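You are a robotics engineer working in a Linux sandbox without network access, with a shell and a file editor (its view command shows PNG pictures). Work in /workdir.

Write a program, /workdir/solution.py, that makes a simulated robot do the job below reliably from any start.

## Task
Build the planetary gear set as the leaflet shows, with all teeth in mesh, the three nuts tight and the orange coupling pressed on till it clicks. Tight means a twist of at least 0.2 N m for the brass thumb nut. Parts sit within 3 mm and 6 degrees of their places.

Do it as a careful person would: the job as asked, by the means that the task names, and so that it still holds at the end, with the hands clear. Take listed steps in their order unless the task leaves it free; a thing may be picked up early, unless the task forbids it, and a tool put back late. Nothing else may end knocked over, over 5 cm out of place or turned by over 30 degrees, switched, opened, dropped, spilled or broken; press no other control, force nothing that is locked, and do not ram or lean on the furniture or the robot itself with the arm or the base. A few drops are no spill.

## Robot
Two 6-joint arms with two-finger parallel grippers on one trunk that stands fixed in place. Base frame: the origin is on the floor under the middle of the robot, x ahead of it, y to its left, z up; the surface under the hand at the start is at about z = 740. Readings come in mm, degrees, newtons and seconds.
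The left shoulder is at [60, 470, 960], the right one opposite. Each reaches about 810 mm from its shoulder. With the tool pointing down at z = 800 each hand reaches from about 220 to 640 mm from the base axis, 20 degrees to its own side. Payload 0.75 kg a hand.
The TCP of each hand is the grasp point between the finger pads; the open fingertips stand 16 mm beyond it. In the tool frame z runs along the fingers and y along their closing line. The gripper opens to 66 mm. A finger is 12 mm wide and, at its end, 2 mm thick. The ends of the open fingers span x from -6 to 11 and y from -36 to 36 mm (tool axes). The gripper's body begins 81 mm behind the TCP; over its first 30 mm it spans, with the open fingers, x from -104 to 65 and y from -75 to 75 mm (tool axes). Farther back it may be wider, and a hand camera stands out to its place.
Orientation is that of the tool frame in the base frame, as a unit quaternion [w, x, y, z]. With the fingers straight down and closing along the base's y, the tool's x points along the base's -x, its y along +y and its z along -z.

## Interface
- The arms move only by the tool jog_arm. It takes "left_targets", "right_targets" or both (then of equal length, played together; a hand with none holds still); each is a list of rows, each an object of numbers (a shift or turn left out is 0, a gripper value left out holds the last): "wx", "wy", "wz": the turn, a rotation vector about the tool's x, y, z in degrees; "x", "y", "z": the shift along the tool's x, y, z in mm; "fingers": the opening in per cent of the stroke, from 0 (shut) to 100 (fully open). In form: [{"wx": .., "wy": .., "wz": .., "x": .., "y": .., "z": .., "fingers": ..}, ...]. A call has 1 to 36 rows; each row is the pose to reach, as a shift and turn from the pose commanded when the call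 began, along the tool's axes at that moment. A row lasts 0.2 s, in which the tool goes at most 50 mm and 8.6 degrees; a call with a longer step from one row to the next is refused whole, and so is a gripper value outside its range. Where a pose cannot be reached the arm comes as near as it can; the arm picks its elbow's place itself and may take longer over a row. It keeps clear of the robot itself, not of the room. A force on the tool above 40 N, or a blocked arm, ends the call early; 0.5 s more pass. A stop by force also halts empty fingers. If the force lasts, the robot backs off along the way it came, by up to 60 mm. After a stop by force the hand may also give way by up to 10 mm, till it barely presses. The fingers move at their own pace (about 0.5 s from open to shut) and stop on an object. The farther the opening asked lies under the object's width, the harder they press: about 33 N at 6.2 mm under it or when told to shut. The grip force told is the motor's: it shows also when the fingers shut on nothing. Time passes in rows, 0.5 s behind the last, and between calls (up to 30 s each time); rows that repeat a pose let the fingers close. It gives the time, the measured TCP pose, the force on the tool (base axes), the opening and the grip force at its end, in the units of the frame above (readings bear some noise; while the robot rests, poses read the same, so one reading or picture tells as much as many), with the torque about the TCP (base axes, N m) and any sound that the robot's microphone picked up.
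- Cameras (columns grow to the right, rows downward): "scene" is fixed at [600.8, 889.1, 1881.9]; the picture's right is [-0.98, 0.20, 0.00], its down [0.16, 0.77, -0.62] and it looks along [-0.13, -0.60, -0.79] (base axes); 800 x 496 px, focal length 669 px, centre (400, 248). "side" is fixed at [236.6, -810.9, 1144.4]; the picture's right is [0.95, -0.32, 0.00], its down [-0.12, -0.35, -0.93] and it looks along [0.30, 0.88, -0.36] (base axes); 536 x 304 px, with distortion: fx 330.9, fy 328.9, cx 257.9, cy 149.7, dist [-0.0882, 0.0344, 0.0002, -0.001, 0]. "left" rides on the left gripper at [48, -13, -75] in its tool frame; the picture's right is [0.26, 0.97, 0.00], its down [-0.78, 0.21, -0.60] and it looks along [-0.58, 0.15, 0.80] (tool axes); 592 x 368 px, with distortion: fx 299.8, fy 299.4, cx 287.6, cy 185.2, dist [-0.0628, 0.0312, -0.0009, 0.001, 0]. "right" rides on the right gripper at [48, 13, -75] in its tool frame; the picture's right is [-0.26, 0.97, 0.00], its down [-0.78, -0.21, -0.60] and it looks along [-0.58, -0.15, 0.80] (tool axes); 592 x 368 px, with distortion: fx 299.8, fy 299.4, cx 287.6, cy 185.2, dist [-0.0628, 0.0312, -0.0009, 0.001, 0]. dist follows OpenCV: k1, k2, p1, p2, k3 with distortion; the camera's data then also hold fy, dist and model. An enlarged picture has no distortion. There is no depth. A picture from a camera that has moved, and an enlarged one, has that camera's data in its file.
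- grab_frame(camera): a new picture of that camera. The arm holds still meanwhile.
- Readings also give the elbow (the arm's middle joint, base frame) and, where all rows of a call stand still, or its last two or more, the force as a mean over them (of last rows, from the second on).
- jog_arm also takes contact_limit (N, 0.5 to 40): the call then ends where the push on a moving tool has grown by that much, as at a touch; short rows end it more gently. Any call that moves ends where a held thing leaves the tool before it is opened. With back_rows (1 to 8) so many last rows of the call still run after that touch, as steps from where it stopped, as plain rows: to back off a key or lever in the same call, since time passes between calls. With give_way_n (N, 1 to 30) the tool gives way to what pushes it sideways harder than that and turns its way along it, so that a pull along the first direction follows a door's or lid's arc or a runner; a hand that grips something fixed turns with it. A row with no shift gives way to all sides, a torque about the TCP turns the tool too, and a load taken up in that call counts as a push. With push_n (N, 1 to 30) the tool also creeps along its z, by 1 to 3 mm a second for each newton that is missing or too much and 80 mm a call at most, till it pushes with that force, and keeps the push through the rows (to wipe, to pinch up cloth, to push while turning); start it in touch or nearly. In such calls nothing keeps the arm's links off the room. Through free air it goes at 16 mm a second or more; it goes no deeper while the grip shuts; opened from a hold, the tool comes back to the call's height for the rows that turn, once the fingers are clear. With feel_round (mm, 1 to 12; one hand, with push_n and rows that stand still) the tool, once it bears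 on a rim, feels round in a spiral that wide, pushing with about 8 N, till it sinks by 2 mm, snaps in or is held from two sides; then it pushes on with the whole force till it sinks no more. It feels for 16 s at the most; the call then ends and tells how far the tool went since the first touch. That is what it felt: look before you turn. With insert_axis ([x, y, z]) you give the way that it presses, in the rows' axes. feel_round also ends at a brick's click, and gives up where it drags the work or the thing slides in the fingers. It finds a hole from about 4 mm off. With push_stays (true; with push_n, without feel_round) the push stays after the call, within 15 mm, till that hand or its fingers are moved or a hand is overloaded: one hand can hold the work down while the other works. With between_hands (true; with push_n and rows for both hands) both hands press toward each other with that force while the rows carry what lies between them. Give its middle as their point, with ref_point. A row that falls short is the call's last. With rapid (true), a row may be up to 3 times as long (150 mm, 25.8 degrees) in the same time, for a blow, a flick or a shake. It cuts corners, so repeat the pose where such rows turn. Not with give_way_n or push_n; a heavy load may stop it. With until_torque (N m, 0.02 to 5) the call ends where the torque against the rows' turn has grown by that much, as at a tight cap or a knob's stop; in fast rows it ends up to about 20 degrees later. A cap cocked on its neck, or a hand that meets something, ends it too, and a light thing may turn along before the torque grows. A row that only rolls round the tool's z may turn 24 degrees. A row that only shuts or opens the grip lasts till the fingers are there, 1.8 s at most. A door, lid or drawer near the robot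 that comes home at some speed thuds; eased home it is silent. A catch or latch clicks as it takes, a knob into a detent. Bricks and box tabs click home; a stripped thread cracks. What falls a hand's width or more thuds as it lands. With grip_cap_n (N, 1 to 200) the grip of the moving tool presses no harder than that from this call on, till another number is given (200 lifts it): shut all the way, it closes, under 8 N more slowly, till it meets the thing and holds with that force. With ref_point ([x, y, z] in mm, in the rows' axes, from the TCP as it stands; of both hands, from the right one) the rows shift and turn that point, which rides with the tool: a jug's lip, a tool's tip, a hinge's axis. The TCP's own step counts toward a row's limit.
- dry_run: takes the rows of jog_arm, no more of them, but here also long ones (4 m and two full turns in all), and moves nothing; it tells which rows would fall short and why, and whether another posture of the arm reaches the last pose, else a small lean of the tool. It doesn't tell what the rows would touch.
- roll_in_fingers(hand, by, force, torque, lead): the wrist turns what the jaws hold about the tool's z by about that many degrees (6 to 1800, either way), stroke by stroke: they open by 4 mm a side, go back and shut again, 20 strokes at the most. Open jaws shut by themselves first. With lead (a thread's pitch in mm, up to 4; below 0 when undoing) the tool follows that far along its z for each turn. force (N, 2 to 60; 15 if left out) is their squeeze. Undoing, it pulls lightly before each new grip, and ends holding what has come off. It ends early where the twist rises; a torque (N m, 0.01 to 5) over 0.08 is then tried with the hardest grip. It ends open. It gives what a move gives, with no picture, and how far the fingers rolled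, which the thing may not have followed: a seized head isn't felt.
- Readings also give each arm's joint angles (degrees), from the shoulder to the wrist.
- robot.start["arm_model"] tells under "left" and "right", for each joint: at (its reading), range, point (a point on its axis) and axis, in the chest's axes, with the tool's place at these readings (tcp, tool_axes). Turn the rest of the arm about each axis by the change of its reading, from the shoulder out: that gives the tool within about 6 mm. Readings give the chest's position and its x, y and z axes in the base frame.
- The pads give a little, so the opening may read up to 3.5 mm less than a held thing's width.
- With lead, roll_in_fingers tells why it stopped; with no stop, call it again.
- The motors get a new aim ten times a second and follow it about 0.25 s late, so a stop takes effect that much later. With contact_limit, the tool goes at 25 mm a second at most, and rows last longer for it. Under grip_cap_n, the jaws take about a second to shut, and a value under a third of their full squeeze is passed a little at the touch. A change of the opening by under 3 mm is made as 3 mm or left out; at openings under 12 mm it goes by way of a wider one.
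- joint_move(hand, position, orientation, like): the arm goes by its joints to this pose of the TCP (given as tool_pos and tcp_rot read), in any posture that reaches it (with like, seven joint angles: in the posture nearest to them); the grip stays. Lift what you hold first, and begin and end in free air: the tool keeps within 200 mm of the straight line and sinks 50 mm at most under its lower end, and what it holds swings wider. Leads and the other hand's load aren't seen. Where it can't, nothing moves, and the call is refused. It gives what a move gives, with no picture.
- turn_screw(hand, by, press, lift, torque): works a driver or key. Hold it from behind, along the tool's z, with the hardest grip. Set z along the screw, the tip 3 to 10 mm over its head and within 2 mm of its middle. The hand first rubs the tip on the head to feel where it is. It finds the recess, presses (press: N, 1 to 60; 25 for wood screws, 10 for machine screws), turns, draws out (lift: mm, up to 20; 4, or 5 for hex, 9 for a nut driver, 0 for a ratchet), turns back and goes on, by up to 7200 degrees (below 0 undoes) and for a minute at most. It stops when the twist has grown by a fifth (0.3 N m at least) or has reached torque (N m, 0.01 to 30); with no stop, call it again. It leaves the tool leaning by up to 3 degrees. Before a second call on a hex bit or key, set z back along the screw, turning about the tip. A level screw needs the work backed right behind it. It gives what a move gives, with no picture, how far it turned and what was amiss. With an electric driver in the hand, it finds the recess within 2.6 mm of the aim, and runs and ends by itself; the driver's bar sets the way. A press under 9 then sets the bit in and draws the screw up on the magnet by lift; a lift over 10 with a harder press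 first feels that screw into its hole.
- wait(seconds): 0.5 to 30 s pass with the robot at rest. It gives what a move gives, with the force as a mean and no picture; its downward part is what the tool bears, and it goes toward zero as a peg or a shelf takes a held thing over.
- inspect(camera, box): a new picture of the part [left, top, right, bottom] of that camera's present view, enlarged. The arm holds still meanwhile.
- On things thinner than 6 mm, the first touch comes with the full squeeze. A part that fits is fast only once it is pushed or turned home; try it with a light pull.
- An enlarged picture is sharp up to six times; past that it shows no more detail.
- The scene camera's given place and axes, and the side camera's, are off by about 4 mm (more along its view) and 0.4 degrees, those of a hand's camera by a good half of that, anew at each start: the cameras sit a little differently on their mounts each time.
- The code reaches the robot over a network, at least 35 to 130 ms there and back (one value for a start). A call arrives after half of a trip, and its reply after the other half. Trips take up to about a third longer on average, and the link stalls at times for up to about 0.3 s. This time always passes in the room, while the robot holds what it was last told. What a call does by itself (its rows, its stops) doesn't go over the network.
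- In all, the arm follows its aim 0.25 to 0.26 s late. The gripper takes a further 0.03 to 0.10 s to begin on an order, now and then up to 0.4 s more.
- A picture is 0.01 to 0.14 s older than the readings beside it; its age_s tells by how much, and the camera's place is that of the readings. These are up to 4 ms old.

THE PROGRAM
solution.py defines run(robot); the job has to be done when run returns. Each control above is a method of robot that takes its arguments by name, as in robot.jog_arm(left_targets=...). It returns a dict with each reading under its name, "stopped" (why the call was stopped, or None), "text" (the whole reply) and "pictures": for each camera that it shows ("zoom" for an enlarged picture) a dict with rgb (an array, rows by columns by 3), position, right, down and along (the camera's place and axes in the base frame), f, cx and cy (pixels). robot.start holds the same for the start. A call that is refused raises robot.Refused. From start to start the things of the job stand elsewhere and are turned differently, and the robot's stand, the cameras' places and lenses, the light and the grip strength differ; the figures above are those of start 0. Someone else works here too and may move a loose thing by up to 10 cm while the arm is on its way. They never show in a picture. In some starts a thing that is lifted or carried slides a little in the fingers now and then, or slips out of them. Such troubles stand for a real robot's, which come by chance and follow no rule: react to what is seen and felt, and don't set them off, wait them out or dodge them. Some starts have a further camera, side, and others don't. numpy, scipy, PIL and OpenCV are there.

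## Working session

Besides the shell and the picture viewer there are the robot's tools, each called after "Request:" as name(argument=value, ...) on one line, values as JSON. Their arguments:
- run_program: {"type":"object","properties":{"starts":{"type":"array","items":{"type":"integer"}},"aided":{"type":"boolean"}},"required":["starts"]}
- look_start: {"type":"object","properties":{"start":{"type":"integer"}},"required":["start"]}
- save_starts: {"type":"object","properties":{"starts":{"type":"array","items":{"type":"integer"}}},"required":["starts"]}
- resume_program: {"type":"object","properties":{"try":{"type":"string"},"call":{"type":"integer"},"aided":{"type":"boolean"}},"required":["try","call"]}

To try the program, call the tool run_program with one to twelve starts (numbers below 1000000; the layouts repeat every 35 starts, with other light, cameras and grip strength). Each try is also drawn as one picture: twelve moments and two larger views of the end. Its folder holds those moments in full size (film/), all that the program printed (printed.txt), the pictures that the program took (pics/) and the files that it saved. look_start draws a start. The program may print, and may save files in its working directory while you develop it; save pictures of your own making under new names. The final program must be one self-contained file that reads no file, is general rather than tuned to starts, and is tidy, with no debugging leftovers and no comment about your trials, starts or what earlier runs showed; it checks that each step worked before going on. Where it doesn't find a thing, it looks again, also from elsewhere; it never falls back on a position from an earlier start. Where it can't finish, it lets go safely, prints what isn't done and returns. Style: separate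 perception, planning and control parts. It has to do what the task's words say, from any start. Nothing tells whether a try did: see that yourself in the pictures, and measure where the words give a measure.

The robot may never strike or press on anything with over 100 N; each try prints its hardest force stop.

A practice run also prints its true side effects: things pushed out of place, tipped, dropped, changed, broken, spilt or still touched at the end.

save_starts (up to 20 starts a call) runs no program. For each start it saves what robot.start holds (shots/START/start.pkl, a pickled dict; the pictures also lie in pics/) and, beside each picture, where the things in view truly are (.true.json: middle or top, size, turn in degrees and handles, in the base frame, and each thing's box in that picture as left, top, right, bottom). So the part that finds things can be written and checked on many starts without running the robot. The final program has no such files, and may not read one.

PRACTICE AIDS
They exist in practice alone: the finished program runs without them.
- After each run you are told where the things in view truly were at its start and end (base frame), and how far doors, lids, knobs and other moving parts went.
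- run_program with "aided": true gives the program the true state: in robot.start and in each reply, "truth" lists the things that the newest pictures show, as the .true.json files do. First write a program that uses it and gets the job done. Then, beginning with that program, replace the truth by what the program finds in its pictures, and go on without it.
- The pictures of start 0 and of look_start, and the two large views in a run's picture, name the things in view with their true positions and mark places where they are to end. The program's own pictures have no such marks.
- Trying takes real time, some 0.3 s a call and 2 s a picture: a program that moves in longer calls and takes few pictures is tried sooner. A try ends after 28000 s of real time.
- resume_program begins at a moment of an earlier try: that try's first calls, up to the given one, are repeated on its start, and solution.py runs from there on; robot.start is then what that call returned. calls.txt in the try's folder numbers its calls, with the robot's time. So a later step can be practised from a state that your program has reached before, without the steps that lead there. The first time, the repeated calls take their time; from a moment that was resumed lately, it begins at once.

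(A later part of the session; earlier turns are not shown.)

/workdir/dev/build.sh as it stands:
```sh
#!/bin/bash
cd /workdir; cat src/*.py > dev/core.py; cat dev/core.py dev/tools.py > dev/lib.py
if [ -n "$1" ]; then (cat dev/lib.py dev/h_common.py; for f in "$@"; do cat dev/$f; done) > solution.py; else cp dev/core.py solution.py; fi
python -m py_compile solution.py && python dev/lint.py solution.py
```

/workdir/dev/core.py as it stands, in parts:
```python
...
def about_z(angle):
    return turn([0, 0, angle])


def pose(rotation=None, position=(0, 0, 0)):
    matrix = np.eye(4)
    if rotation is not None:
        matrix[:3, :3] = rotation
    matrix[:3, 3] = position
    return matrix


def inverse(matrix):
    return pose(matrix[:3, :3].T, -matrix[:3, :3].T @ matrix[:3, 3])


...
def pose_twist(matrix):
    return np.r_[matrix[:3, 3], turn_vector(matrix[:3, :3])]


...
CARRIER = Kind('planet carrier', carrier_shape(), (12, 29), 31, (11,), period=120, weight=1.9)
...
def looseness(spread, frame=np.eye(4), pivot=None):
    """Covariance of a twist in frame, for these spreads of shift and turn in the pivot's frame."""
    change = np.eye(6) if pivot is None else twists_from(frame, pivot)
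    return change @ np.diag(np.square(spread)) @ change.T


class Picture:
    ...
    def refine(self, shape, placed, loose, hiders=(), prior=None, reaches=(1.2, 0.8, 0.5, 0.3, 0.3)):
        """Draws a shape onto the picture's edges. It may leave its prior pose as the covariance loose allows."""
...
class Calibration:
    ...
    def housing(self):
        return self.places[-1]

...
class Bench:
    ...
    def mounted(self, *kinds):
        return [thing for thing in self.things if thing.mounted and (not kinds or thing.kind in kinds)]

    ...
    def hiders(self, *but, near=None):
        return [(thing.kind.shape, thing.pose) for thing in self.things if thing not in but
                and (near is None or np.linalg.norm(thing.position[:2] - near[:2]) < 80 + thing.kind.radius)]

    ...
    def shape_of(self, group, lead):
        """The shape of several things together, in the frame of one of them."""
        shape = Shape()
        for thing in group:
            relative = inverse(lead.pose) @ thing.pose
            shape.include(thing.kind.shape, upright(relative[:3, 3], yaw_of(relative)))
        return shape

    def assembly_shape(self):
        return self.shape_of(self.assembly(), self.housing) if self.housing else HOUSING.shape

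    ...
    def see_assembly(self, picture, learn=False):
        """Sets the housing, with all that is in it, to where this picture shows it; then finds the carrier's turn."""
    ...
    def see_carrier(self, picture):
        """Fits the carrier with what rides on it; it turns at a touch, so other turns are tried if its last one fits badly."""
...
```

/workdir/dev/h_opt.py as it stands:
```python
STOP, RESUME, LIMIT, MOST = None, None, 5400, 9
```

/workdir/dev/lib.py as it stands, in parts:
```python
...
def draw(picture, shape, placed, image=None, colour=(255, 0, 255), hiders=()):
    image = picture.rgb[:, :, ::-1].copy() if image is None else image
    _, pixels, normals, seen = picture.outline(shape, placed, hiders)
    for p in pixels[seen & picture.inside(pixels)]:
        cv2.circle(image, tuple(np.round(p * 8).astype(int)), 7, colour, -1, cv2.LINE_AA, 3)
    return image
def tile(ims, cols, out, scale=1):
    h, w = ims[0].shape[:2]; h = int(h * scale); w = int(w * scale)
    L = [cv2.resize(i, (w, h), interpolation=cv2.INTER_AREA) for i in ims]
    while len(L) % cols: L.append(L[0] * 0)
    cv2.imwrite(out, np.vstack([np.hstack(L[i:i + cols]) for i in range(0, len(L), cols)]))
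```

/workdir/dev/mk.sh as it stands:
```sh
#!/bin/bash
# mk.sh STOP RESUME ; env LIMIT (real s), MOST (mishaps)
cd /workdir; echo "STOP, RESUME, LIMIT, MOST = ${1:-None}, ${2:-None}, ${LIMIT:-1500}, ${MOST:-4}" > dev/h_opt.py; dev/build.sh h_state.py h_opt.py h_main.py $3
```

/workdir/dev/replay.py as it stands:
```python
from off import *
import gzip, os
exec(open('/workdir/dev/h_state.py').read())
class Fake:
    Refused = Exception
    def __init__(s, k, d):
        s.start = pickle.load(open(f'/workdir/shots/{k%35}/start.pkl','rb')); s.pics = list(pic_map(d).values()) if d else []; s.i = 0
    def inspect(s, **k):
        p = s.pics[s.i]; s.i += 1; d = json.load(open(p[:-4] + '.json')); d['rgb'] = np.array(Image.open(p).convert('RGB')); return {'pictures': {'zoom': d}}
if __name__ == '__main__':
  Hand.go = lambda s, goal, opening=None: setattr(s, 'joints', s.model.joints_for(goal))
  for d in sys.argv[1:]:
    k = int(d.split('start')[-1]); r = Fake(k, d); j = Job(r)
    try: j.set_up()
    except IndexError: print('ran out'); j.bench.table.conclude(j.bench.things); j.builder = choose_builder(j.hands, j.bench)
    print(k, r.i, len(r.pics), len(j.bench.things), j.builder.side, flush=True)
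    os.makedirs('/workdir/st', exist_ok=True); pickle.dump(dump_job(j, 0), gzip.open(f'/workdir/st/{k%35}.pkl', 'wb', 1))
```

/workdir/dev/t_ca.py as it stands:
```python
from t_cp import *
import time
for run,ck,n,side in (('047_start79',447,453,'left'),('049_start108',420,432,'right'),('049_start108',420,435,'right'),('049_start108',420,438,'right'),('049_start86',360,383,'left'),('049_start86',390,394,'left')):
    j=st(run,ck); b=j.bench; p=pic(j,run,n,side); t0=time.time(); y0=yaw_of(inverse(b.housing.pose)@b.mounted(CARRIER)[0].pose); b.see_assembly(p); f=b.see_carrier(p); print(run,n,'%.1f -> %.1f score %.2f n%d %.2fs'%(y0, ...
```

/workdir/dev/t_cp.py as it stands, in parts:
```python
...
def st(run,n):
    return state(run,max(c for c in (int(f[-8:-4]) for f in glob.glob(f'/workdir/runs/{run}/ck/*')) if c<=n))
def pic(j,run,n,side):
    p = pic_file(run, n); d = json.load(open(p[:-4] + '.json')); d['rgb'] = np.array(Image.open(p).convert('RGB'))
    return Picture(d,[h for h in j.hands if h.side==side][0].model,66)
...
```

View /workdir/v/t.png

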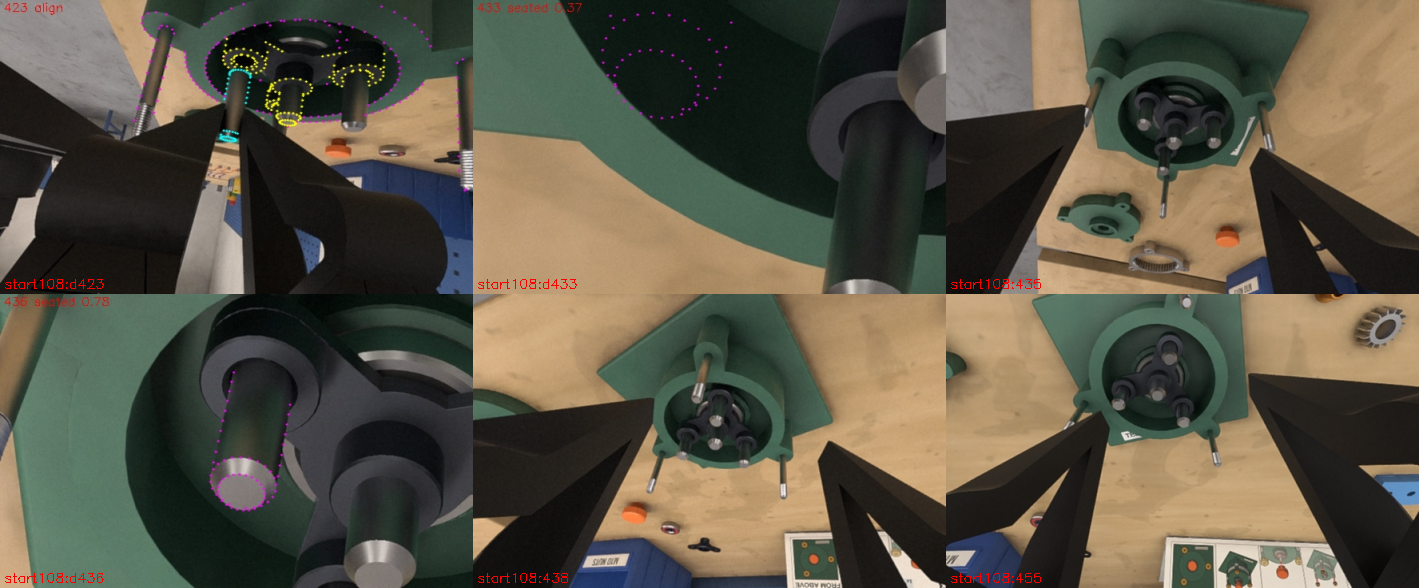

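```bash
cd /workdir/dev; cat > t_ca2.py <<'E'
from t_cp import *
run='049_start108'
for n in (435,438,455):
    j=st(run,439 if n<450 else 456); b=j.bench; p=pic(j,run,n,'right'); a=b.see_assembly(p); c=b.mounted(CARRIER)[0]; g=b.mounted(*b.TURNING)
    fs=[p.refine(b.shape_of(g,c),c.pose@pose(about_z(an)),looseness((3,3,2,3,3,5)),b.hiders(*g),reaches=(4,3,2.5,1.5,.8,.5,.3)) for an in range(-20,21,5)]
    f=max(fs,key=merit_of); print(n,'asm %.2f'%a.score,'%.2f'%f.score,f.count,pose_twist(inverse(b.housing.pose)@f.pose).round(1), 'see_carrier %.2f'%b.see_carrier(p).score)
E
OMP_NUM_THREADS=1 python t_ca2.py
```

```text
435 asm 0.24 0.37 300 [ -0.6   1.8  27.8   3.6  -0.1 -70.7] see_carrier 0.27
438 asm 0.21 0.29 305 [  0.6   1.1  29.8   1.6   1.1 -84.6] see_carrier 0.22
455 asm 0.73 0.67 421 [ -0.1   0.5  31.8  -0.   -0.2 -62.7] see_carrier 0.66
```

```bash
cd /workdir/dev; ls ../runs/049_start108/ck | sed -n '10,20p' | tr '\n' ' '; cat > t_ca2.py <<'E'
from t_cp import *
run='049_start108'; ims=[]
for n in (432,435,438):
    j=st(run,439); b=j.bench; p=pic(j,run,n,'right'); print(p.joints.round(1), b.calibration.housing[:3,3], b.housing.position)
    ims.append(draw(p,b.assembly_shape(),b.calibration.housing,None,(255,0,255),()))
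tile(ims,3,'/workdir/v/t.png')
E
OMP_NUM_THREADS=1 python t_ca2.py; grep -E "^(431|434|437) " ../runs/049_start108/texts.txt | grep -o "right_joint angles[^\\]*"
```

```text
0300.pkl 0331.pkl 0346.pkl 0364.pkl 0379.pkl 0401.pkl 0439.pkl 0456.pkl 0477.pkl 0492.pkl 0518.pkl [ 55.6  59.   33.9 -28.8 124.2 105.2] [ 414.83 -143.03  740.  ] [ 414.78 -142.74  740.67]
[ 54.9  48.6  44.6 -11.4 103.2 106.7] [ 414.83 -143.03  740.  ] [ 414.78 -142.74  740.67]
[ 60.9  27.4  81.5 -15.3  77.1  67. ] [ 414.83 -143.03  740.  ] [ 414.78 -142.74  740.67]
right_joint angles: [8.7, -15.3, 0.0, 121.7, -1.0, 76.5, -1.6]
right_joint angles: [8.7, -15.3, 0.0, 121.7, -1.0, 76.5, -1.6]
right_joint angles: [8.6, -15.4, 0.0, 121.7, -1.0, 76.5, -1.6]
```

View /workdir/v/t.png

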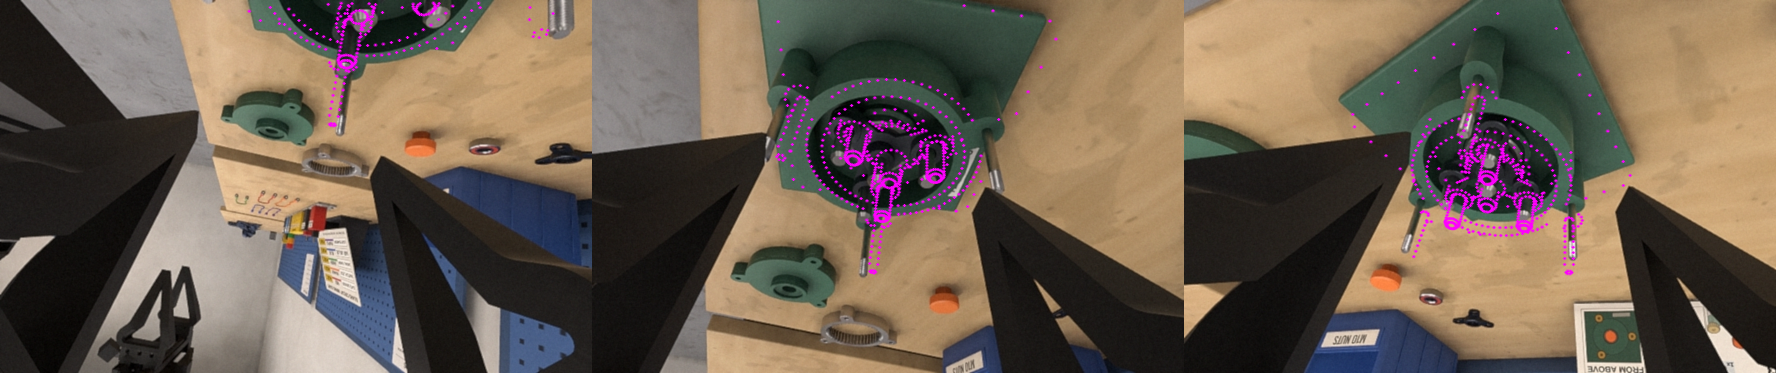

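```bash
cd /workdir/dev; sed -i "s/420,432,'right'/439,432,'left'/; s/420,435,'right'/439,435,'left'/; s/420,438,'right'/439,438,'left'/" t_ca.py; export OMP_NUM_THREADS=1; python t_ca.py; (timeout 550 python plansim.py 16 3 32 11 24 2>&1 | cut -c1-60 > /tmp/p1.txt &); timeout 540 python plansim.py 8 15 6 10 13 2>&1 | cut -c1-60; sleep 20; cat /tmp/p1.txt
```

```text
047_start79 453 -56.7 -> -49.9 score 0.60 n605 0.34s
049_start108 432 -60.0 -> -69.7 score 0.62 n179 0.14s
049_start108 435 -60.0 -> -69.5 score 0.64 n309 0.18s
049_start108 438 -60.0 -> -69.3 score 0.64 n311 0.17s
049_start86 383 57.4 -> 58.6 score 0.41 n106 0.31s
049_start86 394 58.0 -> 57.9 score 0.34 n484 0.45s
8 left OK 62s 1791 l:carry-bush(433>422 c6.3 l0) l:carry-bus
15 left OK 58s 1680 l:carry-bush(465>498 c0.3 l0) l:carry-nu
6 left OK 77s 1760 l:carry-pin(398>336 c0.3 l0) l:carry-gear
10 left OK 67s 1626 l:carry-gear(449>418 c0.7 l0) l:carry-la
13 left OK 42s 1542 l:carry-bush(521>402 c6.3 l0) l:DRAG-hou
16 right OK 34s 1674 r:carry-cove(354>459 c0.9 l0) r:carry-r
3 right OK 47s 2153 r:carry-cove(403>345 c0.4 l0) r:carry-nu
32 right OK 36s 1961 r:carry-cove(463>433 c0.6 l0) r:DRAG-ri
11 left OK 45s 1409 l:carry-bush(433>370 c0.8 l0) l:DRAG-hou
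24 left OK 56s 1539 l:carry-pin(466>397 c0.2 l0) l:carry-lar
```

```bash
cd /workdir; rm -rf /tmp/src_050; cp -r src /tmp/src_050; LIMIT=5400 MOST=12 dev/mk.sh None None; awk 'length>120' src/*.py | wc -l; awk 'length>130' src/*.py | wc -l; python -c "import black" 2>&1; python -c "import yapf" 2>&1;  python -c "import autopep8" 2>&1; df -h /workdir | tail -1
```

```text
87
21
Traceback (most recent call last):
  File "<string>", line 1, in <module>
    import black
ModuleNotFoundError: No module named 'black'
Traceback (most recent call last):
  File "<string>", line 1, in <module>
    import yapf
ModuleNotFoundError: No module named 'yapf'
Traceback (most recent call last):
  File "<string>", line 1, in <module>
    import autopep8
ModuleNotFoundError: No module named 'autopep8'
/dev/vda        252G  9.2G   72G  12% /
```

Request:
run_program(starts=[121,87,88,89,90,91,92,93,95,98,99,100])

```text
start 121: the program ran to its end; ended at 1609 s after 1051 calls; force stops 4, the hardest at 40 N; side effects: none; picture: runs/050_start121/film.png
truly, at the start (base frame, mm): gear housing middle [484.0, -35.0, 790.0], turned -84.0 degrees; large bearing middle [300.0, -51.0, 746.0], turned -62.0 degrees; planet carrier middle [548.0, 226.0, 767.0], turned -94.0 degrees; planet pin middle [362.0, 16.0, 756.0], turned 2.0 degrees; bronze bush middle [358.0, -119.0, 749.0], turned 72.0 degrees; planet gear middle [649.0, 315.0, 748.0], turned 17.0 degrees; planet pin middle [368.0, -27.0, 756.0], turned -103.0 degrees; bronze bush middle [475.0, 247.0, 749.0], turned -155.0 degrees; planet gear middle [475.0, 332.0, 748.0], turned 4.0 degrees; planet pin middle [259.0, 190.0, 756.0], turned -40.0 degrees; bronze bush middle [284.0, 89.0, 749.0], turned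 88.0 degrees; planet gear middle [360.0, 224.0, 748.0], turned -44.0 degrees; ring gear middle [509.0, -230.0, 749.0], turned -89.0 degrees; sun gear shaft middle [272.0, 22.0, 775.0], turned -61.0 degrees; carrier top middle [608.0, -378.0, 745.0], turned -114.0 degrees; housing cover middle [336.0, -247.0, 756.0], turned -70.0 degrees
truly, at the end (base frame, mm): gear housing middle [441.0, -127.0, 790.0], turned -85.0 degrees; large bearing middle [441.0, -131.0, 776.0], turned -80.0 degrees; planet carrier middle [436.0, -135.0, 793.0], turned -145.0 degrees; planet pin middle [417.0, -149.0, 802.0], turned -20.0 degrees; bronze bush middle [417.0, -149.0, 803.0], turned 0.0 degrees; planet gear middle [418.0, -149.0, 804.0], turned -63.0 degrees; planet pin middle [469.0, -143.0, 802.0], turned -102.0 degrees; planet gear middle [438.0, -102.0, 804.0], turned -61.0 degrees; planet pin middle [439.0, -101.0, 803.0], turned -43.0 degrees; bronze bush middle [438.0, -102.0, 803.0], turned 96.0 degrees; planet gear middle [469.0, -144.0, 804.0], turned -135.0 degrees; ring gear middle [441.0, -122.0, 803.0], turned -85.0 degrees; sun gear shaft middle [442.0, -131.0, 831.0], turned -80.0 degrees; carrier top middle [435.0, -136.0, 816.0], turned -144.0 degrees; housing cover middle [441.0, -121.0, 828.0], turned -85.0 degrees; small bearing middle [442.0, -131.0, 844.0], turned -21.0 degrees
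Trying again: the bronze bush is not where it was.
Trying again: the housing cover caught on its way in.
Trying again: the fingers slid off the nut.
The gear set is built.

start 87: the program ran to its end; ended at 1427 s after 912 calls; force stops 2, the hardest at 40 N; side effects: none; picture: runs/050_start87/film.png
truly, at the start (base frame, mm): gear housing middle [486.0, -68.0, 790.0], turned -85.0 degrees; large bearing middle [467.0, 224.0, 746.0], turned -5.0 degrees; planet carrier middle [530.0, 403.0, 762.0], turned 24.0 degrees; planet pin middle [331.0, 178.0, 756.0], turned 66.0 degrees; bronze bush middle [442.0, 352.0, 749.0], turned -84.0 degrees; planet gear middle [460.0, 153.0, 748.0], turned -14.0 degrees; planet pin middle [382.0, 88.0, 756.0], turned 49.0 degrees; bronze bush middle [281.0, 199.0, 749.0], turned -99.0 degrees; planet gear middle [400.0, 151.0, 748.0], turned -47.0 degrees; planet pin middle [374.0, 28.0, 756.0], turned -47.0 degrees; bronze bush middle [258.0, -50.0, 749.0], turned -179.0 degrees; planet gear middle [291.0, 120.0, 748.0], turned -30.0 degrees; ring gear middle [502.0, -495.0, 749.0], turned 179.0 degrees; sun gear shaft middle [608.0, -42.0, 775.0], turned -171.0 degrees; carrier top middle [357.0, -495.0, 745.0], turned -70.0 degrees; housing cover middle [479.0, -310.0, 756.0], turned -122.0 degrees
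truly, at the end (base frame, mm): gear housing middle [446.0, -146.0, 790.0], turned -84.0 degrees; large bearing middle [447.0, -150.0, 776.0], turned -64.0 degrees; planet carrier middle [454.0, -153.0, 793.0], turned -27.0 degrees; planet pin middle [474.0, -163.0, 802.0], turned 52.0 degrees; planet gear middle [474.0, -163.0, 804.0], turned -104.0 degrees; planet pin middle [445.0, -120.0, 802.0], turned 29.0 degrees; bronze bush middle [445.0, -120.0, 803.0], turned -121.0 degrees; planet gear middle [445.0, -120.0, 804.0], turned -54.0 degrees; planet pin middle [422.0, -166.0, 802.0], turned -60.0 degrees; bronze bush middle [422.0, -166.0, 803.0], turned -172.0 degrees; planet gear middle [422.0, -166.0, 804.0], turned -55.0 degrees; ring gear middle [456.0, -154.0, 803.0], turned 156.0 degrees; sun gear shaft middle [447.0, -150.0, 831.0], turned -142.0 degrees; carrier top middle [453.0, -153.0, 816.0], turned -26.0 degrees; housing cover middle [446.0, -140.0, 828.0], turned -84.0 degrees; small bearing middle [447.0, -150.0, 844.0], turned 25.0 degrees
Trying again: the small bearing does not sit in its place.
The gear set is built.

start 88: the program ran to its end; ended at 1253 s after 864 calls; force stops 23, the hardest at 40 N; side effects: none; picture: runs/050_start88/film.png
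truly, at the start (base frame, mm): gear housing middle [609.0, 64.0, 790.0], turned 144.0 degrees; large bearing middle [475.0, 354.0, 746.0], turned -152.0 degrees; planet carrier middle [762.0, 245.0, 762.0], turned 105.0 degrees; planet pin middle [443.0, 164.0, 756.0], turned -67.0 degrees; bronze bush middle [577.0, 393.0, 749.0], turned -127.0 degrees; planet gear middle [409.0, -5.0, 748.0], turned 142.0 degrees; planet pin middle [458.0, 2.0, 756.0], turned 112.0 degrees; bronze bush middle [524.0, 244.0, 749.0], turned 127.0 degrees; planet gear middle [414.0, 249.0, 748.0], turned -159.0 degrees; planet pin middle [469.0, 228.0, 756.0], turned -171.0 degrees; bronze bush middle [503.0, 470.0, 749.0], turned 151.0 degrees; planet gear middle [402.0, 396.0, 748.0], turned 101.0 degrees; ring gear middle [617.0, -150.0, 749.0], turned -93.0 degrees; sun gear shaft middle [581.0, 265.0, 775.0], turned -11.0 degrees; carrier top middle [655.0, -318.0, 745.0], turned 148.0 degrees; housing cover middle [453.0, -148.0, 756.0], turned -87.0 degrees
truly, at the end (base frame, mm): gear housing middle [461.0, 189.0, 790.0], turned 144.0 degrees; large bearing middle [458.0, 192.0, 776.0], turned -140.0 degrees; planet carrier middle [464.0, 187.0, 793.0], turned -35.0 degrees; planet pin middle [483.0, 175.0, 802.0], turned -69.0 degrees; bronze bush middle [461.0, 221.0, 803.0], turned -178.0 degrees; planet gear middle [461.0, 221.0, 804.0], turned 141.0 degrees; planet pin middle [461.0, 221.0, 803.0], turned 148.0 degrees; bronze bush middle [431.0, 178.0, 803.0], turned 131.0 degrees; planet gear middle [431.0, 178.0, 804.0], turned -122.0 degrees; planet pin middle [431.0, 179.0, 802.0], turned 164.0 degrees; bronze bush middle [483.0, 175.0, 803.0], turned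 117.0 degrees; planet gear middle [483.0, 175.0, 804.0], turned 69.0 degrees; ring gear middle [390.0, 95.0, 762.0], turned -29.0 degrees; sun gear shaft middle [581.0, 265.0, 775.0], turned -11.0 degrees; carrier top middle [655.0, -318.0, 745.0], turned 148.0 degrees; housing cover middle [423.0, -433.0, 756.0], turned -122.0 degrees
Trying again: the thumb nut slipped out of the fingers.
Trying again: the ring gear slipped out of the fingers.
Stopping: no ring gear was found standing.
Not mounted: ring gear, sun gear shaft, carrier top, housing cover, small bearing, thumb nut, orange coupling.

start 89: the program ran to its end; ended at 1701 s after 1081 calls; force stops 4, the hardest at 40 N; side effects: none; picture: runs/050_start89/film.png
truly, at the start (base frame, mm): gear housing middle [486.0, 63.0, 790.0], turned -1.0 degrees; large bearing middle [341.0, 437.0, 746.0], turned 67.0 degrees; planet carrier middle [422.0, 242.0, 762.0], turned 45.0 degrees; planet pin middle [503.0, 180.0, 756.0], turned 51.0 degrees; bronze bush middle [503.0, 522.0, 749.0], turned -109.0 degrees; planet gear middle [301.0, 366.0, 748.0], turned 123.0 degrees; planet pin middle [280.0, 218.0, 756.0], turned -13.0 degrees; bronze bush middle [451.0, 357.0, 749.0], turned 84.0 degrees; planet gear middle [283.0, 258.0, 748.0], turned 87.0 degrees; planet pin middle [637.0, 192.0, 756.0], turned 126.0 degrees; bronze bush middle [374.0, 349.0, 749.0], turned 69.0 degrees; planet gear middle [337.0, 235.0, 748.0], turned -15.0 degrees; ring gear middle [545.0, -109.0, 749.0], turned -93.0 degrees; sun gear shaft middle [279.0, 8.0, 775.0], turned 69.0 degrees; carrier top middle [546.0, -251.0, 745.0], turned -82.0 degrees; housing cover middle [346.0, -178.0, 756.0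], turned -82.0 degrees
truly, at the end (base frame, mm): gear housing middle [399.0, 128.0, 790.0], turned -5.0 degrees; large bearing middle [403.0, 127.0, 776.0], turned 29.0 degrees; planet carrier middle [407.0, 133.0, 793.0], turned 59.0 degrees; planet pin middle [418.0, 101.0, 802.0], turned 48.0 degrees; bronze bush middle [418.0, 101.0, 803.0], turned -166.0 degrees; planet gear middle [418.0, 153.0, 804.0], turned 59.0 degrees; planet pin middle [418.0, 153.0, 802.0], turned -4.0 degrees; bronze bush middle [373.0, 127.0, 803.0], turned 56.0 degrees; planet gear middle [373.0, 127.0, 804.0], turned 81.0 degrees; planet pin middle [373.0, 127.0, 802.0], turned 68.0 degrees; bronze bush middle [418.0, 153.0, 803.0], turned 4.0 degrees; planet gear middle [419.0, 101.0, 804.0], turned -39.0 degrees; ring gear middle [407.0, 118.0, 803.0], turned 115.0 degrees; sun gear shaft middle [403.0, 127.0, 832.0], turned 64.0 degrees; carrier top middle [407.0, 120.0, 816.0], turned -60.0 degrees; housing cover middle [393.0, 128.0, 828.0], turned -5.0 degrees
Trying again: the ring gear is not where it was.
Trying again: the ring gear does not sit in its place.
Trying again: the sun gear shaft caught on its way in.
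Trying again: the sun gear shaft caught on its way in.
Trying again: the sun gear shaft caught on its way in.
Trying again: the sun gear shaft caught on its way in.
Trying again: the sun gear shaft caught on its way in.
Trying again: the housing cover caught on its way in.
Trying again: the housing cover caught on its way in.
Trying again: the housing cover caught on its way in.
Trying again: the small bearing does not sit in its place.
Trying again: the small bearing does not sit in its place.
Stopping: too many mishaps.
Not mounted: small bearing, thumb nut, orange coupling.

start 90: the program ran to its end; ended at 1376 s after 838 calls; force stops 3, the hardest at 42 N; side effects: none; picture: runs/050_start90/film.png
truly, at the start (base frame, mm): gear housing middle [492.0, 167.0, 790.0], turned -87.0 degrees; large bearing middle [467.0, 314.0, 746.0], turned -84.0 degrees; planet carrier middle [670.0, 489.0, 762.0], turned -42.0 degrees; planet pin middle [283.0, 199.0, 756.0], turned 170.0 degrees; bronze bush middle [311.0, 391.0, 749.0], turned 162.0 degrees; planet gear middle [484.0, 569.0, 748.0], turned -170.0 degrees; planet pin middle [570.0, 282.0, 756.0], turned 132.0 degrees; bronze bush middle [548.0, 580.0, 749.0], turned 126.0 degrees; planet gear middle [293.0, 538.0, 748.0], turned -150.0 degrees; planet pin middle [635.0, 222.0, 756.0], turned -3.0 degrees; bronze bush middle [667.0, 400.0, 749.0], turned -121.0 degrees; planet gear middle [357.0, 255.0, 748.0], turned 32.0 degrees; ring gear middle [532.0, -20.0, 749.0], turned -81.0 degrees; sun gear shaft middle [362.0, 417.0, 775.0], turned -106.0 degrees; carrier top middle [521.0, -176.0, 745.0], turned 46.0 degrees; housing cover middle [341.0, -44.0, 756.0], turned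 -55.0 degrees
truly, at the end (base frame, mm): gear housing middle [449.0, 190.0, 790.0], turned -88.0 degrees; large bearing middle [449.0, 185.0, 776.0], turned -55.0 degrees; planet carrier middle [456.0, 182.0, 793.0], turned -27.0 degrees; planet pin middle [448.0, 215.0, 802.0], turned 171.0 degrees; bronze bush middle [448.0, 215.0, 803.0], turned 123.0 degrees; planet gear middle [475.0, 172.0, 804.0], turned 128.0 degrees; planet pin middle [476.0, 172.0, 802.0], turned 116.0 degrees; bronze bush middle [475.0, 172.0, 803.0], turned 78.0 degrees; planet gear middle [424.0, 170.0, 804.0], turned 176.0 degrees; planet pin middle [424.0, 169.0, 802.0], turned -36.0 degrees; bronze bush middle [424.0, 169.0, 803.0], turned -168.0 degrees; planet gear middle [448.0, 215.0, 804.0], turned 8.0 degrees; ring gear middle [449.0, 195.0, 803.0], turned -88.0 degrees; sun gear shaft middle [449.0, 185.0, 831.0], turned -135.0 degrees; carrier top middle [449.0, 193.0, 816.0], turned 93.0 degrees; housing cover middle [441.0, 180.0, 828.0], turned 32.0 degrees
Trying again: the small bearing does not sit in its place.
The gear set is built.

start 91: the program ran to its end; ended at 2133 s after 1413 calls; force stops 2, the hardest at 40 N; side effects: none; picture: runs/050_start91/film.png
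truly, at the start (base frame, mm): gear housing middle [445.0, 100.0, 790.0], turned -95.0 degrees; large bearing middle [282.0, 121.0, 746.0], turned 42.0 degrees; planet carrier middle [324.0, 383.0, 762.0], turned 175.0 degrees; planet pin middle [380.0, 239.0, 756.0], turned 173.0 degrees; bronze bush middle [540.0, 220.0, 749.0], turned -174.0 degrees; planet gear middle [255.0, 211.0, 748.0], turned -102.0 degrees; planet pin middle [559.0, 160.0, 756.0], turned -178.0 degrees; bronze bush middle [578.0, 333.0, 749.0], turned -90.0 degrees; planet gear middle [406.0, 515.0, 748.0], turned 43.0 degrees; planet pin middle [606.0, 176.0, 756.0], turned 163.0 degrees; bronze bush middle [377.0, 273.0, 749.0], turned -178.0 degrees; planet gear middle [253.0, 299.0, 748.0], turned 121.0 degrees; ring gear middle [469.0, -107.0, 749.0], turned -85.0 degrees; sun gear shaft middle [275.0, -8.0, 775.0], turned -60.0 degrees; carrier top middle [611.0, -255.0, 745.0], turned 66.0 degrees; housing cover middle [310.0, -117.0, 756.0], turned -88.0 degrees
truly, at the end (base frame, mm): gear housing middle [414.0, 125.0, 790.0], turned -94.0 degrees; large bearing middle [414.0, 122.0, 776.0], turned 168.0 degrees; planet carrier middle [407.0, 118.0, 793.0], turned -152.0 degrees; planet pin middle [440.0, 106.0, 802.0], turned 174.0 degrees; bronze bush middle [440.0, 106.0, 803.0], turned 172.0 degrees; planet gear middle [415.0, 151.0, 804.0], turned -29.0 degrees; planet pin middle [415.0, 151.0, 802.0], turned 174.0 degrees; bronze bush middle [388.0, 107.0, 803.0], turned -151.0 degrees; planet gear middle [440.0, 106.0, 804.0], turned -29.0 degrees; planet pin middle [388.0, 107.0, 802.0], turned 167.0 degrees; bronze bush middle [415.0, 151.0, 803.0], turned 164.0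 degrees; planet gear middle [388.0, 107.0, 804.0], turned -123.0 degrees; ring gear middle [405.0, 117.0, 803.0], turned 26.0 degrees; sun gear shaft middle [414.0, 121.0, 831.0], turned -34.0 degrees; carrier top middle [414.0, 128.0, 816.0], turned 88.0 degrees; housing cover middle [406.0, 117.0, 828.0], turned 26.0 degrees
Trying again: the large bearing is not where it was.
Trying again: the planet pin is not where it was.
The gear set is built.

start 92: the program ran to its end; ended at 1358 s after 845 calls; force stops 3, the hardest at 40 N; side effects: none; picture: runs/050_start92/film.png
truly, at the start (base frame, mm): gear housing middle [481.0, 51.0, 790.0], turned 1.0 degrees; large bearing middle [404.0, 304.0, 746.0], turned 164.0 degrees; planet carrier middle [580.0, 484.0, 762.0], turned 116.0 degrees; planet pin middle [593.0, 119.0, 756.0], turned 29.0 degrees; bronze bush middle [331.0, 295.0, 749.0], turned -168.0 degrees; planet gear middle [277.0, 279.0, 748.0], turned 117.0 degrees; planet pin middle [478.0, 376.0, 756.0], turned 35.0 degrees; bronze bush middle [400.0, 438.0, 749.0], turned 22.0 degrees; planet gear middle [338.0, 153.0, 748.0], turned -75.0 degrees; planet pin middle [487.0, 273.0, 756.0], turned -131.0 degrees; bronze bush middle [619.0, 331.0, 749.0], turned 115.0 degrees; planet gear middle [459.0, 199.0, 748.0], turned 173.0 degrees; ring gear middle [520.0, -147.0, 749.0], turned 172.0 degrees; sun gear shaft middle [349.0, 244.0, 775.0], turned -84.0 degrees; carrier top middle [526.0, -308.0, 745.0], turned 43.0 degrees; housing cover middle [338.0, -156.0, 756.0], turned 178.0 degrees
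truly, at the end (base frame, mm): gear housing middle [408.0, 128.0, 790.0], turned 3.0 degrees; large bearing middle [412.0, 128.0, 776.0], turned 145.0 degrees; planet carrier middle [415.0, 134.0, 793.0], turned 65.0 degrees; planet pin middle [382.0, 125.0, 802.0], turned -30.0 degrees; bronze bush middle [429.0, 103.0, 803.0], turned 179.0 degrees; planet gear middle [424.0, 155.0, 804.0], turned 69.0 degrees; planet pin middle [424.0, 155.0, 802.0], turned 25.0 degrees; bronze bush middle [382.0, 125.0, 803.0], turned -19.0 degrees; planet gear middle [429.0, 103.0, 804.0], turned -74.0 degrees; planet pin middle [429.0, 103.0, 802.0], turned -148.0 degrees; bronze bush middle [424.0, 155.0, 803.0], turned 42.0 degrees; planet gear middle [382.0, 125.0, 804.0], turned 167.0 degrees; ring gear middle [416.0, 137.0, 803.0], turned -117.0 degrees; sun gear shaft middle [412.0, 128.0, 831.0], turned -83.0 degrees; carrier top middle [414.0, 135.0, 816.0], turned 65.0 degrees; housing cover middle [416.0, 137.0, 828.0], turned -117.0 degrees
The gear set is built.

start 93: the program ran to its end; ended at 1560 s after 1005 calls; force stops 9, the hardest at 40 N; side effects: none; picture: runs/050_start93/film.png
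truly, at the start (base frame, mm): gear housing middle [484.0, 49.0, 790.0], turned -88.0 degrees; large bearing middle [346.0, 225.0, 746.0], turned 179.0 degrees; planet carrier middle [613.0, 346.0, 762.0], turned 69.0 degrees; planet pin middle [641.0, 33.0, 756.0], turned -112.0 degrees; bronze bush middle [351.0, 64.0, 749.0], turned 53.0 degrees; planet gear middle [382.0, 316.0, 748.0], turned -173.0 degrees; planet pin middle [303.0, 176.0, 756.0], turned -108.0 degrees; bronze bush middle [405.0, 166.0, 749.0], turned -20.0 degrees; planet gear middle [293.0, -39.0, 748.0], turned -5.0 degrees; planet pin middle [258.0, 246.0, 756.0], turned 63.0 degrees; bronze bush middle [421.0, 261.0, 749.0], turned 132.0 degrees; planet gear middle [370.0, 377.0, 748.0], turned -178.0 degrees; ring gear middle [536.0, -167.0, 749.0], turned -2.0 degrees; sun gear shaft middle [286.0, 21.0, 775.0], turned -178.0 degrees; carrier top middle [495.0, -382.0, 745.0], turned -118.0 degrees; housing cover middle [333.0, -171.0, 756.0], turned 62.0 degrees
truly, at the end (base frame, mm): gear housing middle [354.0, 137.0, 790.0], turned -86.0 degrees; large bearing middle [355.0, 133.0, 776.0], turned 171.0 degrees; planet carrier middle [361.0, 130.0, 793.0], turned -26.0 degrees; planet pin middle [352.0, 163.0, 802.0], turned -61.0 degrees; bronze bush middle [329.0, 117.0, 803.0], turned 69.0 degrees; planet gear middle [352.0, 163.0, 804.0], turned 177.0 degrees; planet pin middle [381.0, 120.0, 802.0], turned -104.0 degrees; bronze bush middle [381.0, 120.0, 803.0], turned 6.0 degrees; planet gear middle [381.0, 120.0, 804.0], turned 10.0 degrees; planet pin middle [329.0, 116.0, 803.0], turned 56.0 degrees; bronze bush middle [352.0, 163.0, 803.0], turned 100.0 degrees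; planet gear middle [329.0, 116.0, 804.0], turned -158.0 degrees; ring gear middle [347.0, 127.0, 803.0], turned 34.0 degrees; sun gear shaft middle [354.0, 133.0, 831.0], turned -158.0 degrees; carrier top middle [361.0, 130.0, 816.0], turned -27.0 degrees; housing cover middle [364.0, 128.0, 828.0], turned 154.0 degrees
Trying again: the housing cover is not where it was.
Trying again: the ring gear slipped out of the fingers.
The gear set is built.

start 95: the program ran to its end; ended at 1515 s after 934 calls; force stops 4, the hardest at 40 N; side effects: none; picture: runs/050_start95/film.png
truly, at the start (base frame, mm): gear housing middle [476.0, -56.0, 790.0], turned -94.0 degrees; large bearing middle [287.0, 10.0, 746.0], turned -168.0 degrees; planet carrier middle [535.0, 348.0, 763.0], turned 166.0 degrees; planet pin middle [306.0, 346.0, 756.0], turned 69.0 degrees; bronze bush middle [411.0, 170.0, 749.0], turned -87.0 degrees; planet gear middle [434.0, 247.0, 748.0], turned -81.0 degrees; planet pin middle [450.0, 202.0, 756.0], turned -110.0 degrees; bronze bush middle [370.0, 357.0, 749.0], turned 107.0 degrees; planet gear middle [314.0, 238.0, 748.0], turned -138.0 degrees; planet pin middle [551.0, 79.0, 756.0], turned -143.0 degrees; bronze bush middle [275.0, -51.0, 749.0], turned -15.0 degrees; planet gear middle [650.0, 270.0, 748.0], turned -89.0 degrees; ring gear middle [504.0, -301.0, 749.0], turned 1.0 degrees; sun gear shaft middle [598.0, 16.0, 775.0], turned 179.0 degrees; carrier top middle [515.0, -532.0, 745.0], turned -163.0 degrees; housing cover middle [334.0, -294.0, 756.0], turned -83.0 degrees
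truly, at the end (base frame, mm): gear housing middle [418.0, -122.0, 790.0], turned -92.0 degrees; large bearing middle [418.0, -126.0, 776.0], turned 173.0 degrees; planet carrier middle [418.0, -118.0, 793.0], turned 92.0 degrees; planet pin middle [417.0, -96.0, 802.0], turned 36.0 degrees; bronze bush middle [417.0, -96.0, 803.0], turned -112.0 degrees; planet gear middle [393.0, -142.0, 804.0], turned -127.0 degrees; planet pin middle [445.0, -140.0, 802.0], turned -144.0 degrees; bronze bush middle [445.0, -139.0, 803.0], turned 55.0 degrees; planet gear middle [445.0, -139.0, 804.0], turned 114.0 degrees; planet pin middle [393.0, -142.0, 802.0], turned 180.0 degrees; bronze bush middle [393.0, -142.0, 803.0], turned -30.0 degrees; planet gear middle [416.0, -96.0, 804.0], turned -149.0 degrees; ring gear middle [410.0, -130.0, 803.0], turned 28.0 degrees; sun gear shaft middle [418.0, -126.0, 831.0], turned 146.0 degrees; carrier top middle [412.0, -130.0, 816.0], turned -147.0 degrees; housing cover middle [418.0, -116.0, 828.0], turned -92.0 degrees
The gear set is built.

start 98: the program ran to its end; ended at 1824 s after 1144 calls; force stops 20, the hardest at 40 N; side effects: none; picture: runs/050_start98/film.png
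truly, at the start (base frame, mm): gear housing middle [499.0, 10.0, 790.0], turned -90.0 degrees; large bearing middle [376.0, 187.0, 746.0], turned -42.0 degrees; planet carrier middle [637.0, 232.0, 762.0], turned -126.0 degrees; planet pin middle [322.0, 35.0, 756.0], turned -114.0 degrees; bronze bush middle [478.0, 340.0, 749.0], turned 127.0 degrees; planet gear middle [473.0, 278.0, 748.0], turned -45.0 degrees; planet pin middle [718.0, 333.0, 756.0], turned -153.0 degrees; bronze bush middle [629.0, -33.0, 749.0], turned 139.0 degrees; planet gear middle [386.0, 259.0, 748.0], turned 37.0 degrees; planet pin middle [300.0, -55.0, 756.0], turned -137.0 degrees; bronze bush middle [385.0, 324.0, 749.0], turned 34.0 degrees; planet gear middle [286.0, 254.0, 748.0], turned -4.0 degrees; ring gear middle [536.0, -199.0, 749.0], turned -165.0 degrees; sun gear shaft middle [367.0, -42.0, 775.0], turned -140.0 degrees; carrier top middle [549.0, -379.0, 745.0], turned -4.0 degrees; housing cover middle [366.0, -202.0, 756.0], turned -90.0 degrees
truly, at the end (base frame, mm): gear housing middle [441.0, -128.0, 790.0], turned -89.0 degrees; large bearing middle [441.0, -132.0, 776.0], turned -88.0 degrees; planet carrier middle [435.0, -135.0, 793.0], turned -149.0 degrees; planet pin middle [467.0, -146.0, 802.0], turned -120.0 degrees; bronze bush middle [415.0, -146.0, 803.0], turned 76.0 degrees; planet gear middle [415.0, -146.0, 804.0], turned -129.0 degrees; planet pin middle [441.0, -102.0, 802.0], turned 168.0 degrees; bronze bush middle [468.0, -146.0, 803.0], turned 159.0 degrees; planet gear middle [440.0, -102.0, 804.0], turned 3.0 degrees; planet pin middle [415.0, -147.0, 802.0], turned -138.0 degrees; bronze bush middle [440.0, -102.0, 803.0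], turned -5.0 degrees; planet gear middle [468.0, -146.0, 804.0], turned -71.0 degrees; ring gear middle [450.0, -137.0, 803.0], turned 151.0 degrees; sun gear shaft middle [441.0, -132.0, 831.0], turned -104.0 degrees; carrier top middle [447.0, -135.0, 816.0], turned -30.0 degrees; housing cover middle [442.0, -121.0, 828.0], turned -89.0 degrees
Trying again: the ring gear is not where it was.
Trying again: the planet carrier is not where it was.
Trying again: the planet pin is not where it was.
Trying again: the sun gear shaft caught on its way in.
Trying again: the sun gear shaft caught on its way in.
The gear set is built.

start 99: the program ran to its end; ended at 1565 s after 999 calls; force stops 1, the hardest at 40 N; side effects: none; picture: runs/050_start99/film.png
truly, at the start (base frame, mm): gear housing middle [514.0, 133.0, 790.0], turned 163.0 degrees; large bearing middle [438.0, 460.0, 746.0], turned 27.0 degrees; planet carrier middle [628.0, 468.0, 762.0], turned 15.0 degrees; planet pin middle [363.0, 221.0, 756.0], turned -77.0 degrees; bronze bush middle [331.0, 467.0, 749.0], turned -24.0 degrees; planet gear middle [313.0, 89.0, 748.0], turned -123.0 degrees; planet pin middle [480.0, 359.0, 756.0], turned 151.0 degrees; bronze bush middle [464.0, 577.0, 749.0], turned -100.0 degrees; planet gear middle [559.0, 556.0, 748.0], turned 120.0 degrees; planet pin middle [645.0, 376.0, 756.0], turned -101.0 degrees; bronze bush middle [304.0, 409.0, 749.0], turned 59.0 degrees; planet gear middle [363.0, 384.0, 748.0], turned 38.0 degrees; ring gear middle [549.0, -104.0, 749.0], turned 103.0 degrees; sun gear shaft middle [317.0, 168.0, 775.0], turned 97.0 degrees; carrier top middle [301.0, -350.0, 745.0], turned 57.0 degrees;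 housing cover middle [353.0, -55.0, 756.0], turned -85.0 degrees
truly, at the end (base frame, mm): gear housing middle [464.0, 163.0, 790.0], turned 161.0 degrees; large bearing middle [460.0, 164.0, 776.0], turned -9.0 degrees; planet carrier middle [467.0, 161.0, 793.0], turned -20.0 degrees; planet pin middle [455.0, 194.0, 802.0], turned -72.0 degrees; bronze bush middle [455.0, 194.0, 803.0], turned -61.0 degrees; planet gear middle [455.0, 194.0, 804.0], turned -102.0 degrees; planet pin middle [488.0, 154.0, 802.0], turned 126.0 degrees; bronze bush middle [488.0, 154.0, 803.0], turned -155.0 degrees; planet gear middle [488.0, 154.0, 804.0], turned 66.0 degrees; planet pin middle [437.0, 144.0, 802.0], turned -164.0 degrees; bronze bush middle [437.0, 144.0, 803.0], turned 33.0 degrees; planet gear middle [437.0, 145.0, 804.0], turned 67.0 degrees; ring gear middle [470.0, 160.0, 803.0], turned 161.0 degrees; sun gear shaft middle [460.0, 164.0, 831.0], turned 110.0 degrees; carrier top middle [459.0, 171.0, 816.0], turned 100.0 degrees; housing cover middle [458.0, 173.0, 828.0], turned -79.0 degrees
Stopping: no thumb nut was found standing.
Not mounted: thumb nut, orange coupling.

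start 100: the program ran to its end; ended at 1518 s after 979 calls; force stops 9, the hardest at 40 N; side effects: none; picture: runs/050_start100/film.png
truly, at the start (base frame, mm): gear housing middle [490.0, -14.0, 790.0], turned -91.0 degrees; large bearing middle [288.0, -29.0, 746.0], turned 82.0 degrees; planet carrier middle [670.0, 359.0, 762.0], turned 25.0 degrees; planet pin middle [450.0, 169.0, 756.0], turned 73.0 degrees; bronze bush middle [313.0, 52.0, 749.0], turned -162.0 degrees; planet gear middle [321.0, 108.0, 748.0], turned 37.0 degrees; planet pin middle [392.0, 94.0, 756.0], turned 73.0 degrees; bronze bush middle [354.0, 350.0, 749.0], turned -93.0 degrees; planet gear middle [284.0, 347.0, 748.0], turned 134.0 degrees; planet pin middle [442.0, 310.0, 756.0], turned 72.0 degrees; bronze bush middle [480.0, 434.0, 749.0], turned 72.0 degrees; planet gear middle [274.0, 219.0, 748.0], turned -151.0 degrees; ring gear middle [540.0, -210.0, 749.0], turned -142.0 degrees; sun gear shaft middle [397.0, 155.0, 775.0], turned 134.0 degrees; carrier top middle [503.0, -405.0, 745.0], turned -24.0 degrees; housing cover middle [323.0, -240.0, 756.0], turned -91.0 degrees
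truly, at the end (base frame, mm): gear housing middle [384.0, 133.0, 790.0], turned -91.0 degrees; large bearing middle [384.0, 129.0, 776.0], turned 102.0 degrees; planet carrier middle [391.0, 125.0, 793.0], turned -29.0 degrees; planet pin middle [359.0, 113.0, 802.0], turned 61.0 degrees; planet gear middle [410.0, 114.0, 804.0], turned 48.0 degrees; planet pin middle [410.0, 114.0, 802.0], turned 110.0 degrees; bronze bush middle [358.0, 113.0, 803.0], turned -77.0 degrees; planet gear middle [358.0, 113.0, 804.0], turned 143.0 degrees; planet pin middle [384.0, 159.0, 802.0], turned 51.0 degrees; bronze bush middle [383.0, 159.0, 803.0], turned 18.0 degrees; planet gear middle [383.0, 159.0, 804.0], turned -144.0 degrees; ring gear middle [384.0, 139.0, 803.0], turned -91.0 degrees; sun gear shaft middle [384.0, 129.0, 831.0], turned 136.0 degrees; carrier top middle [384.0, 136.0, 816.0], turned 92.0 degrees; housing cover middle [384.0, 139.0, 828.0], turned -91.0 degrees; small bearing middle [384.0, 129.0, 844.0], turned 64.0 degrees
The gear set is built.
```

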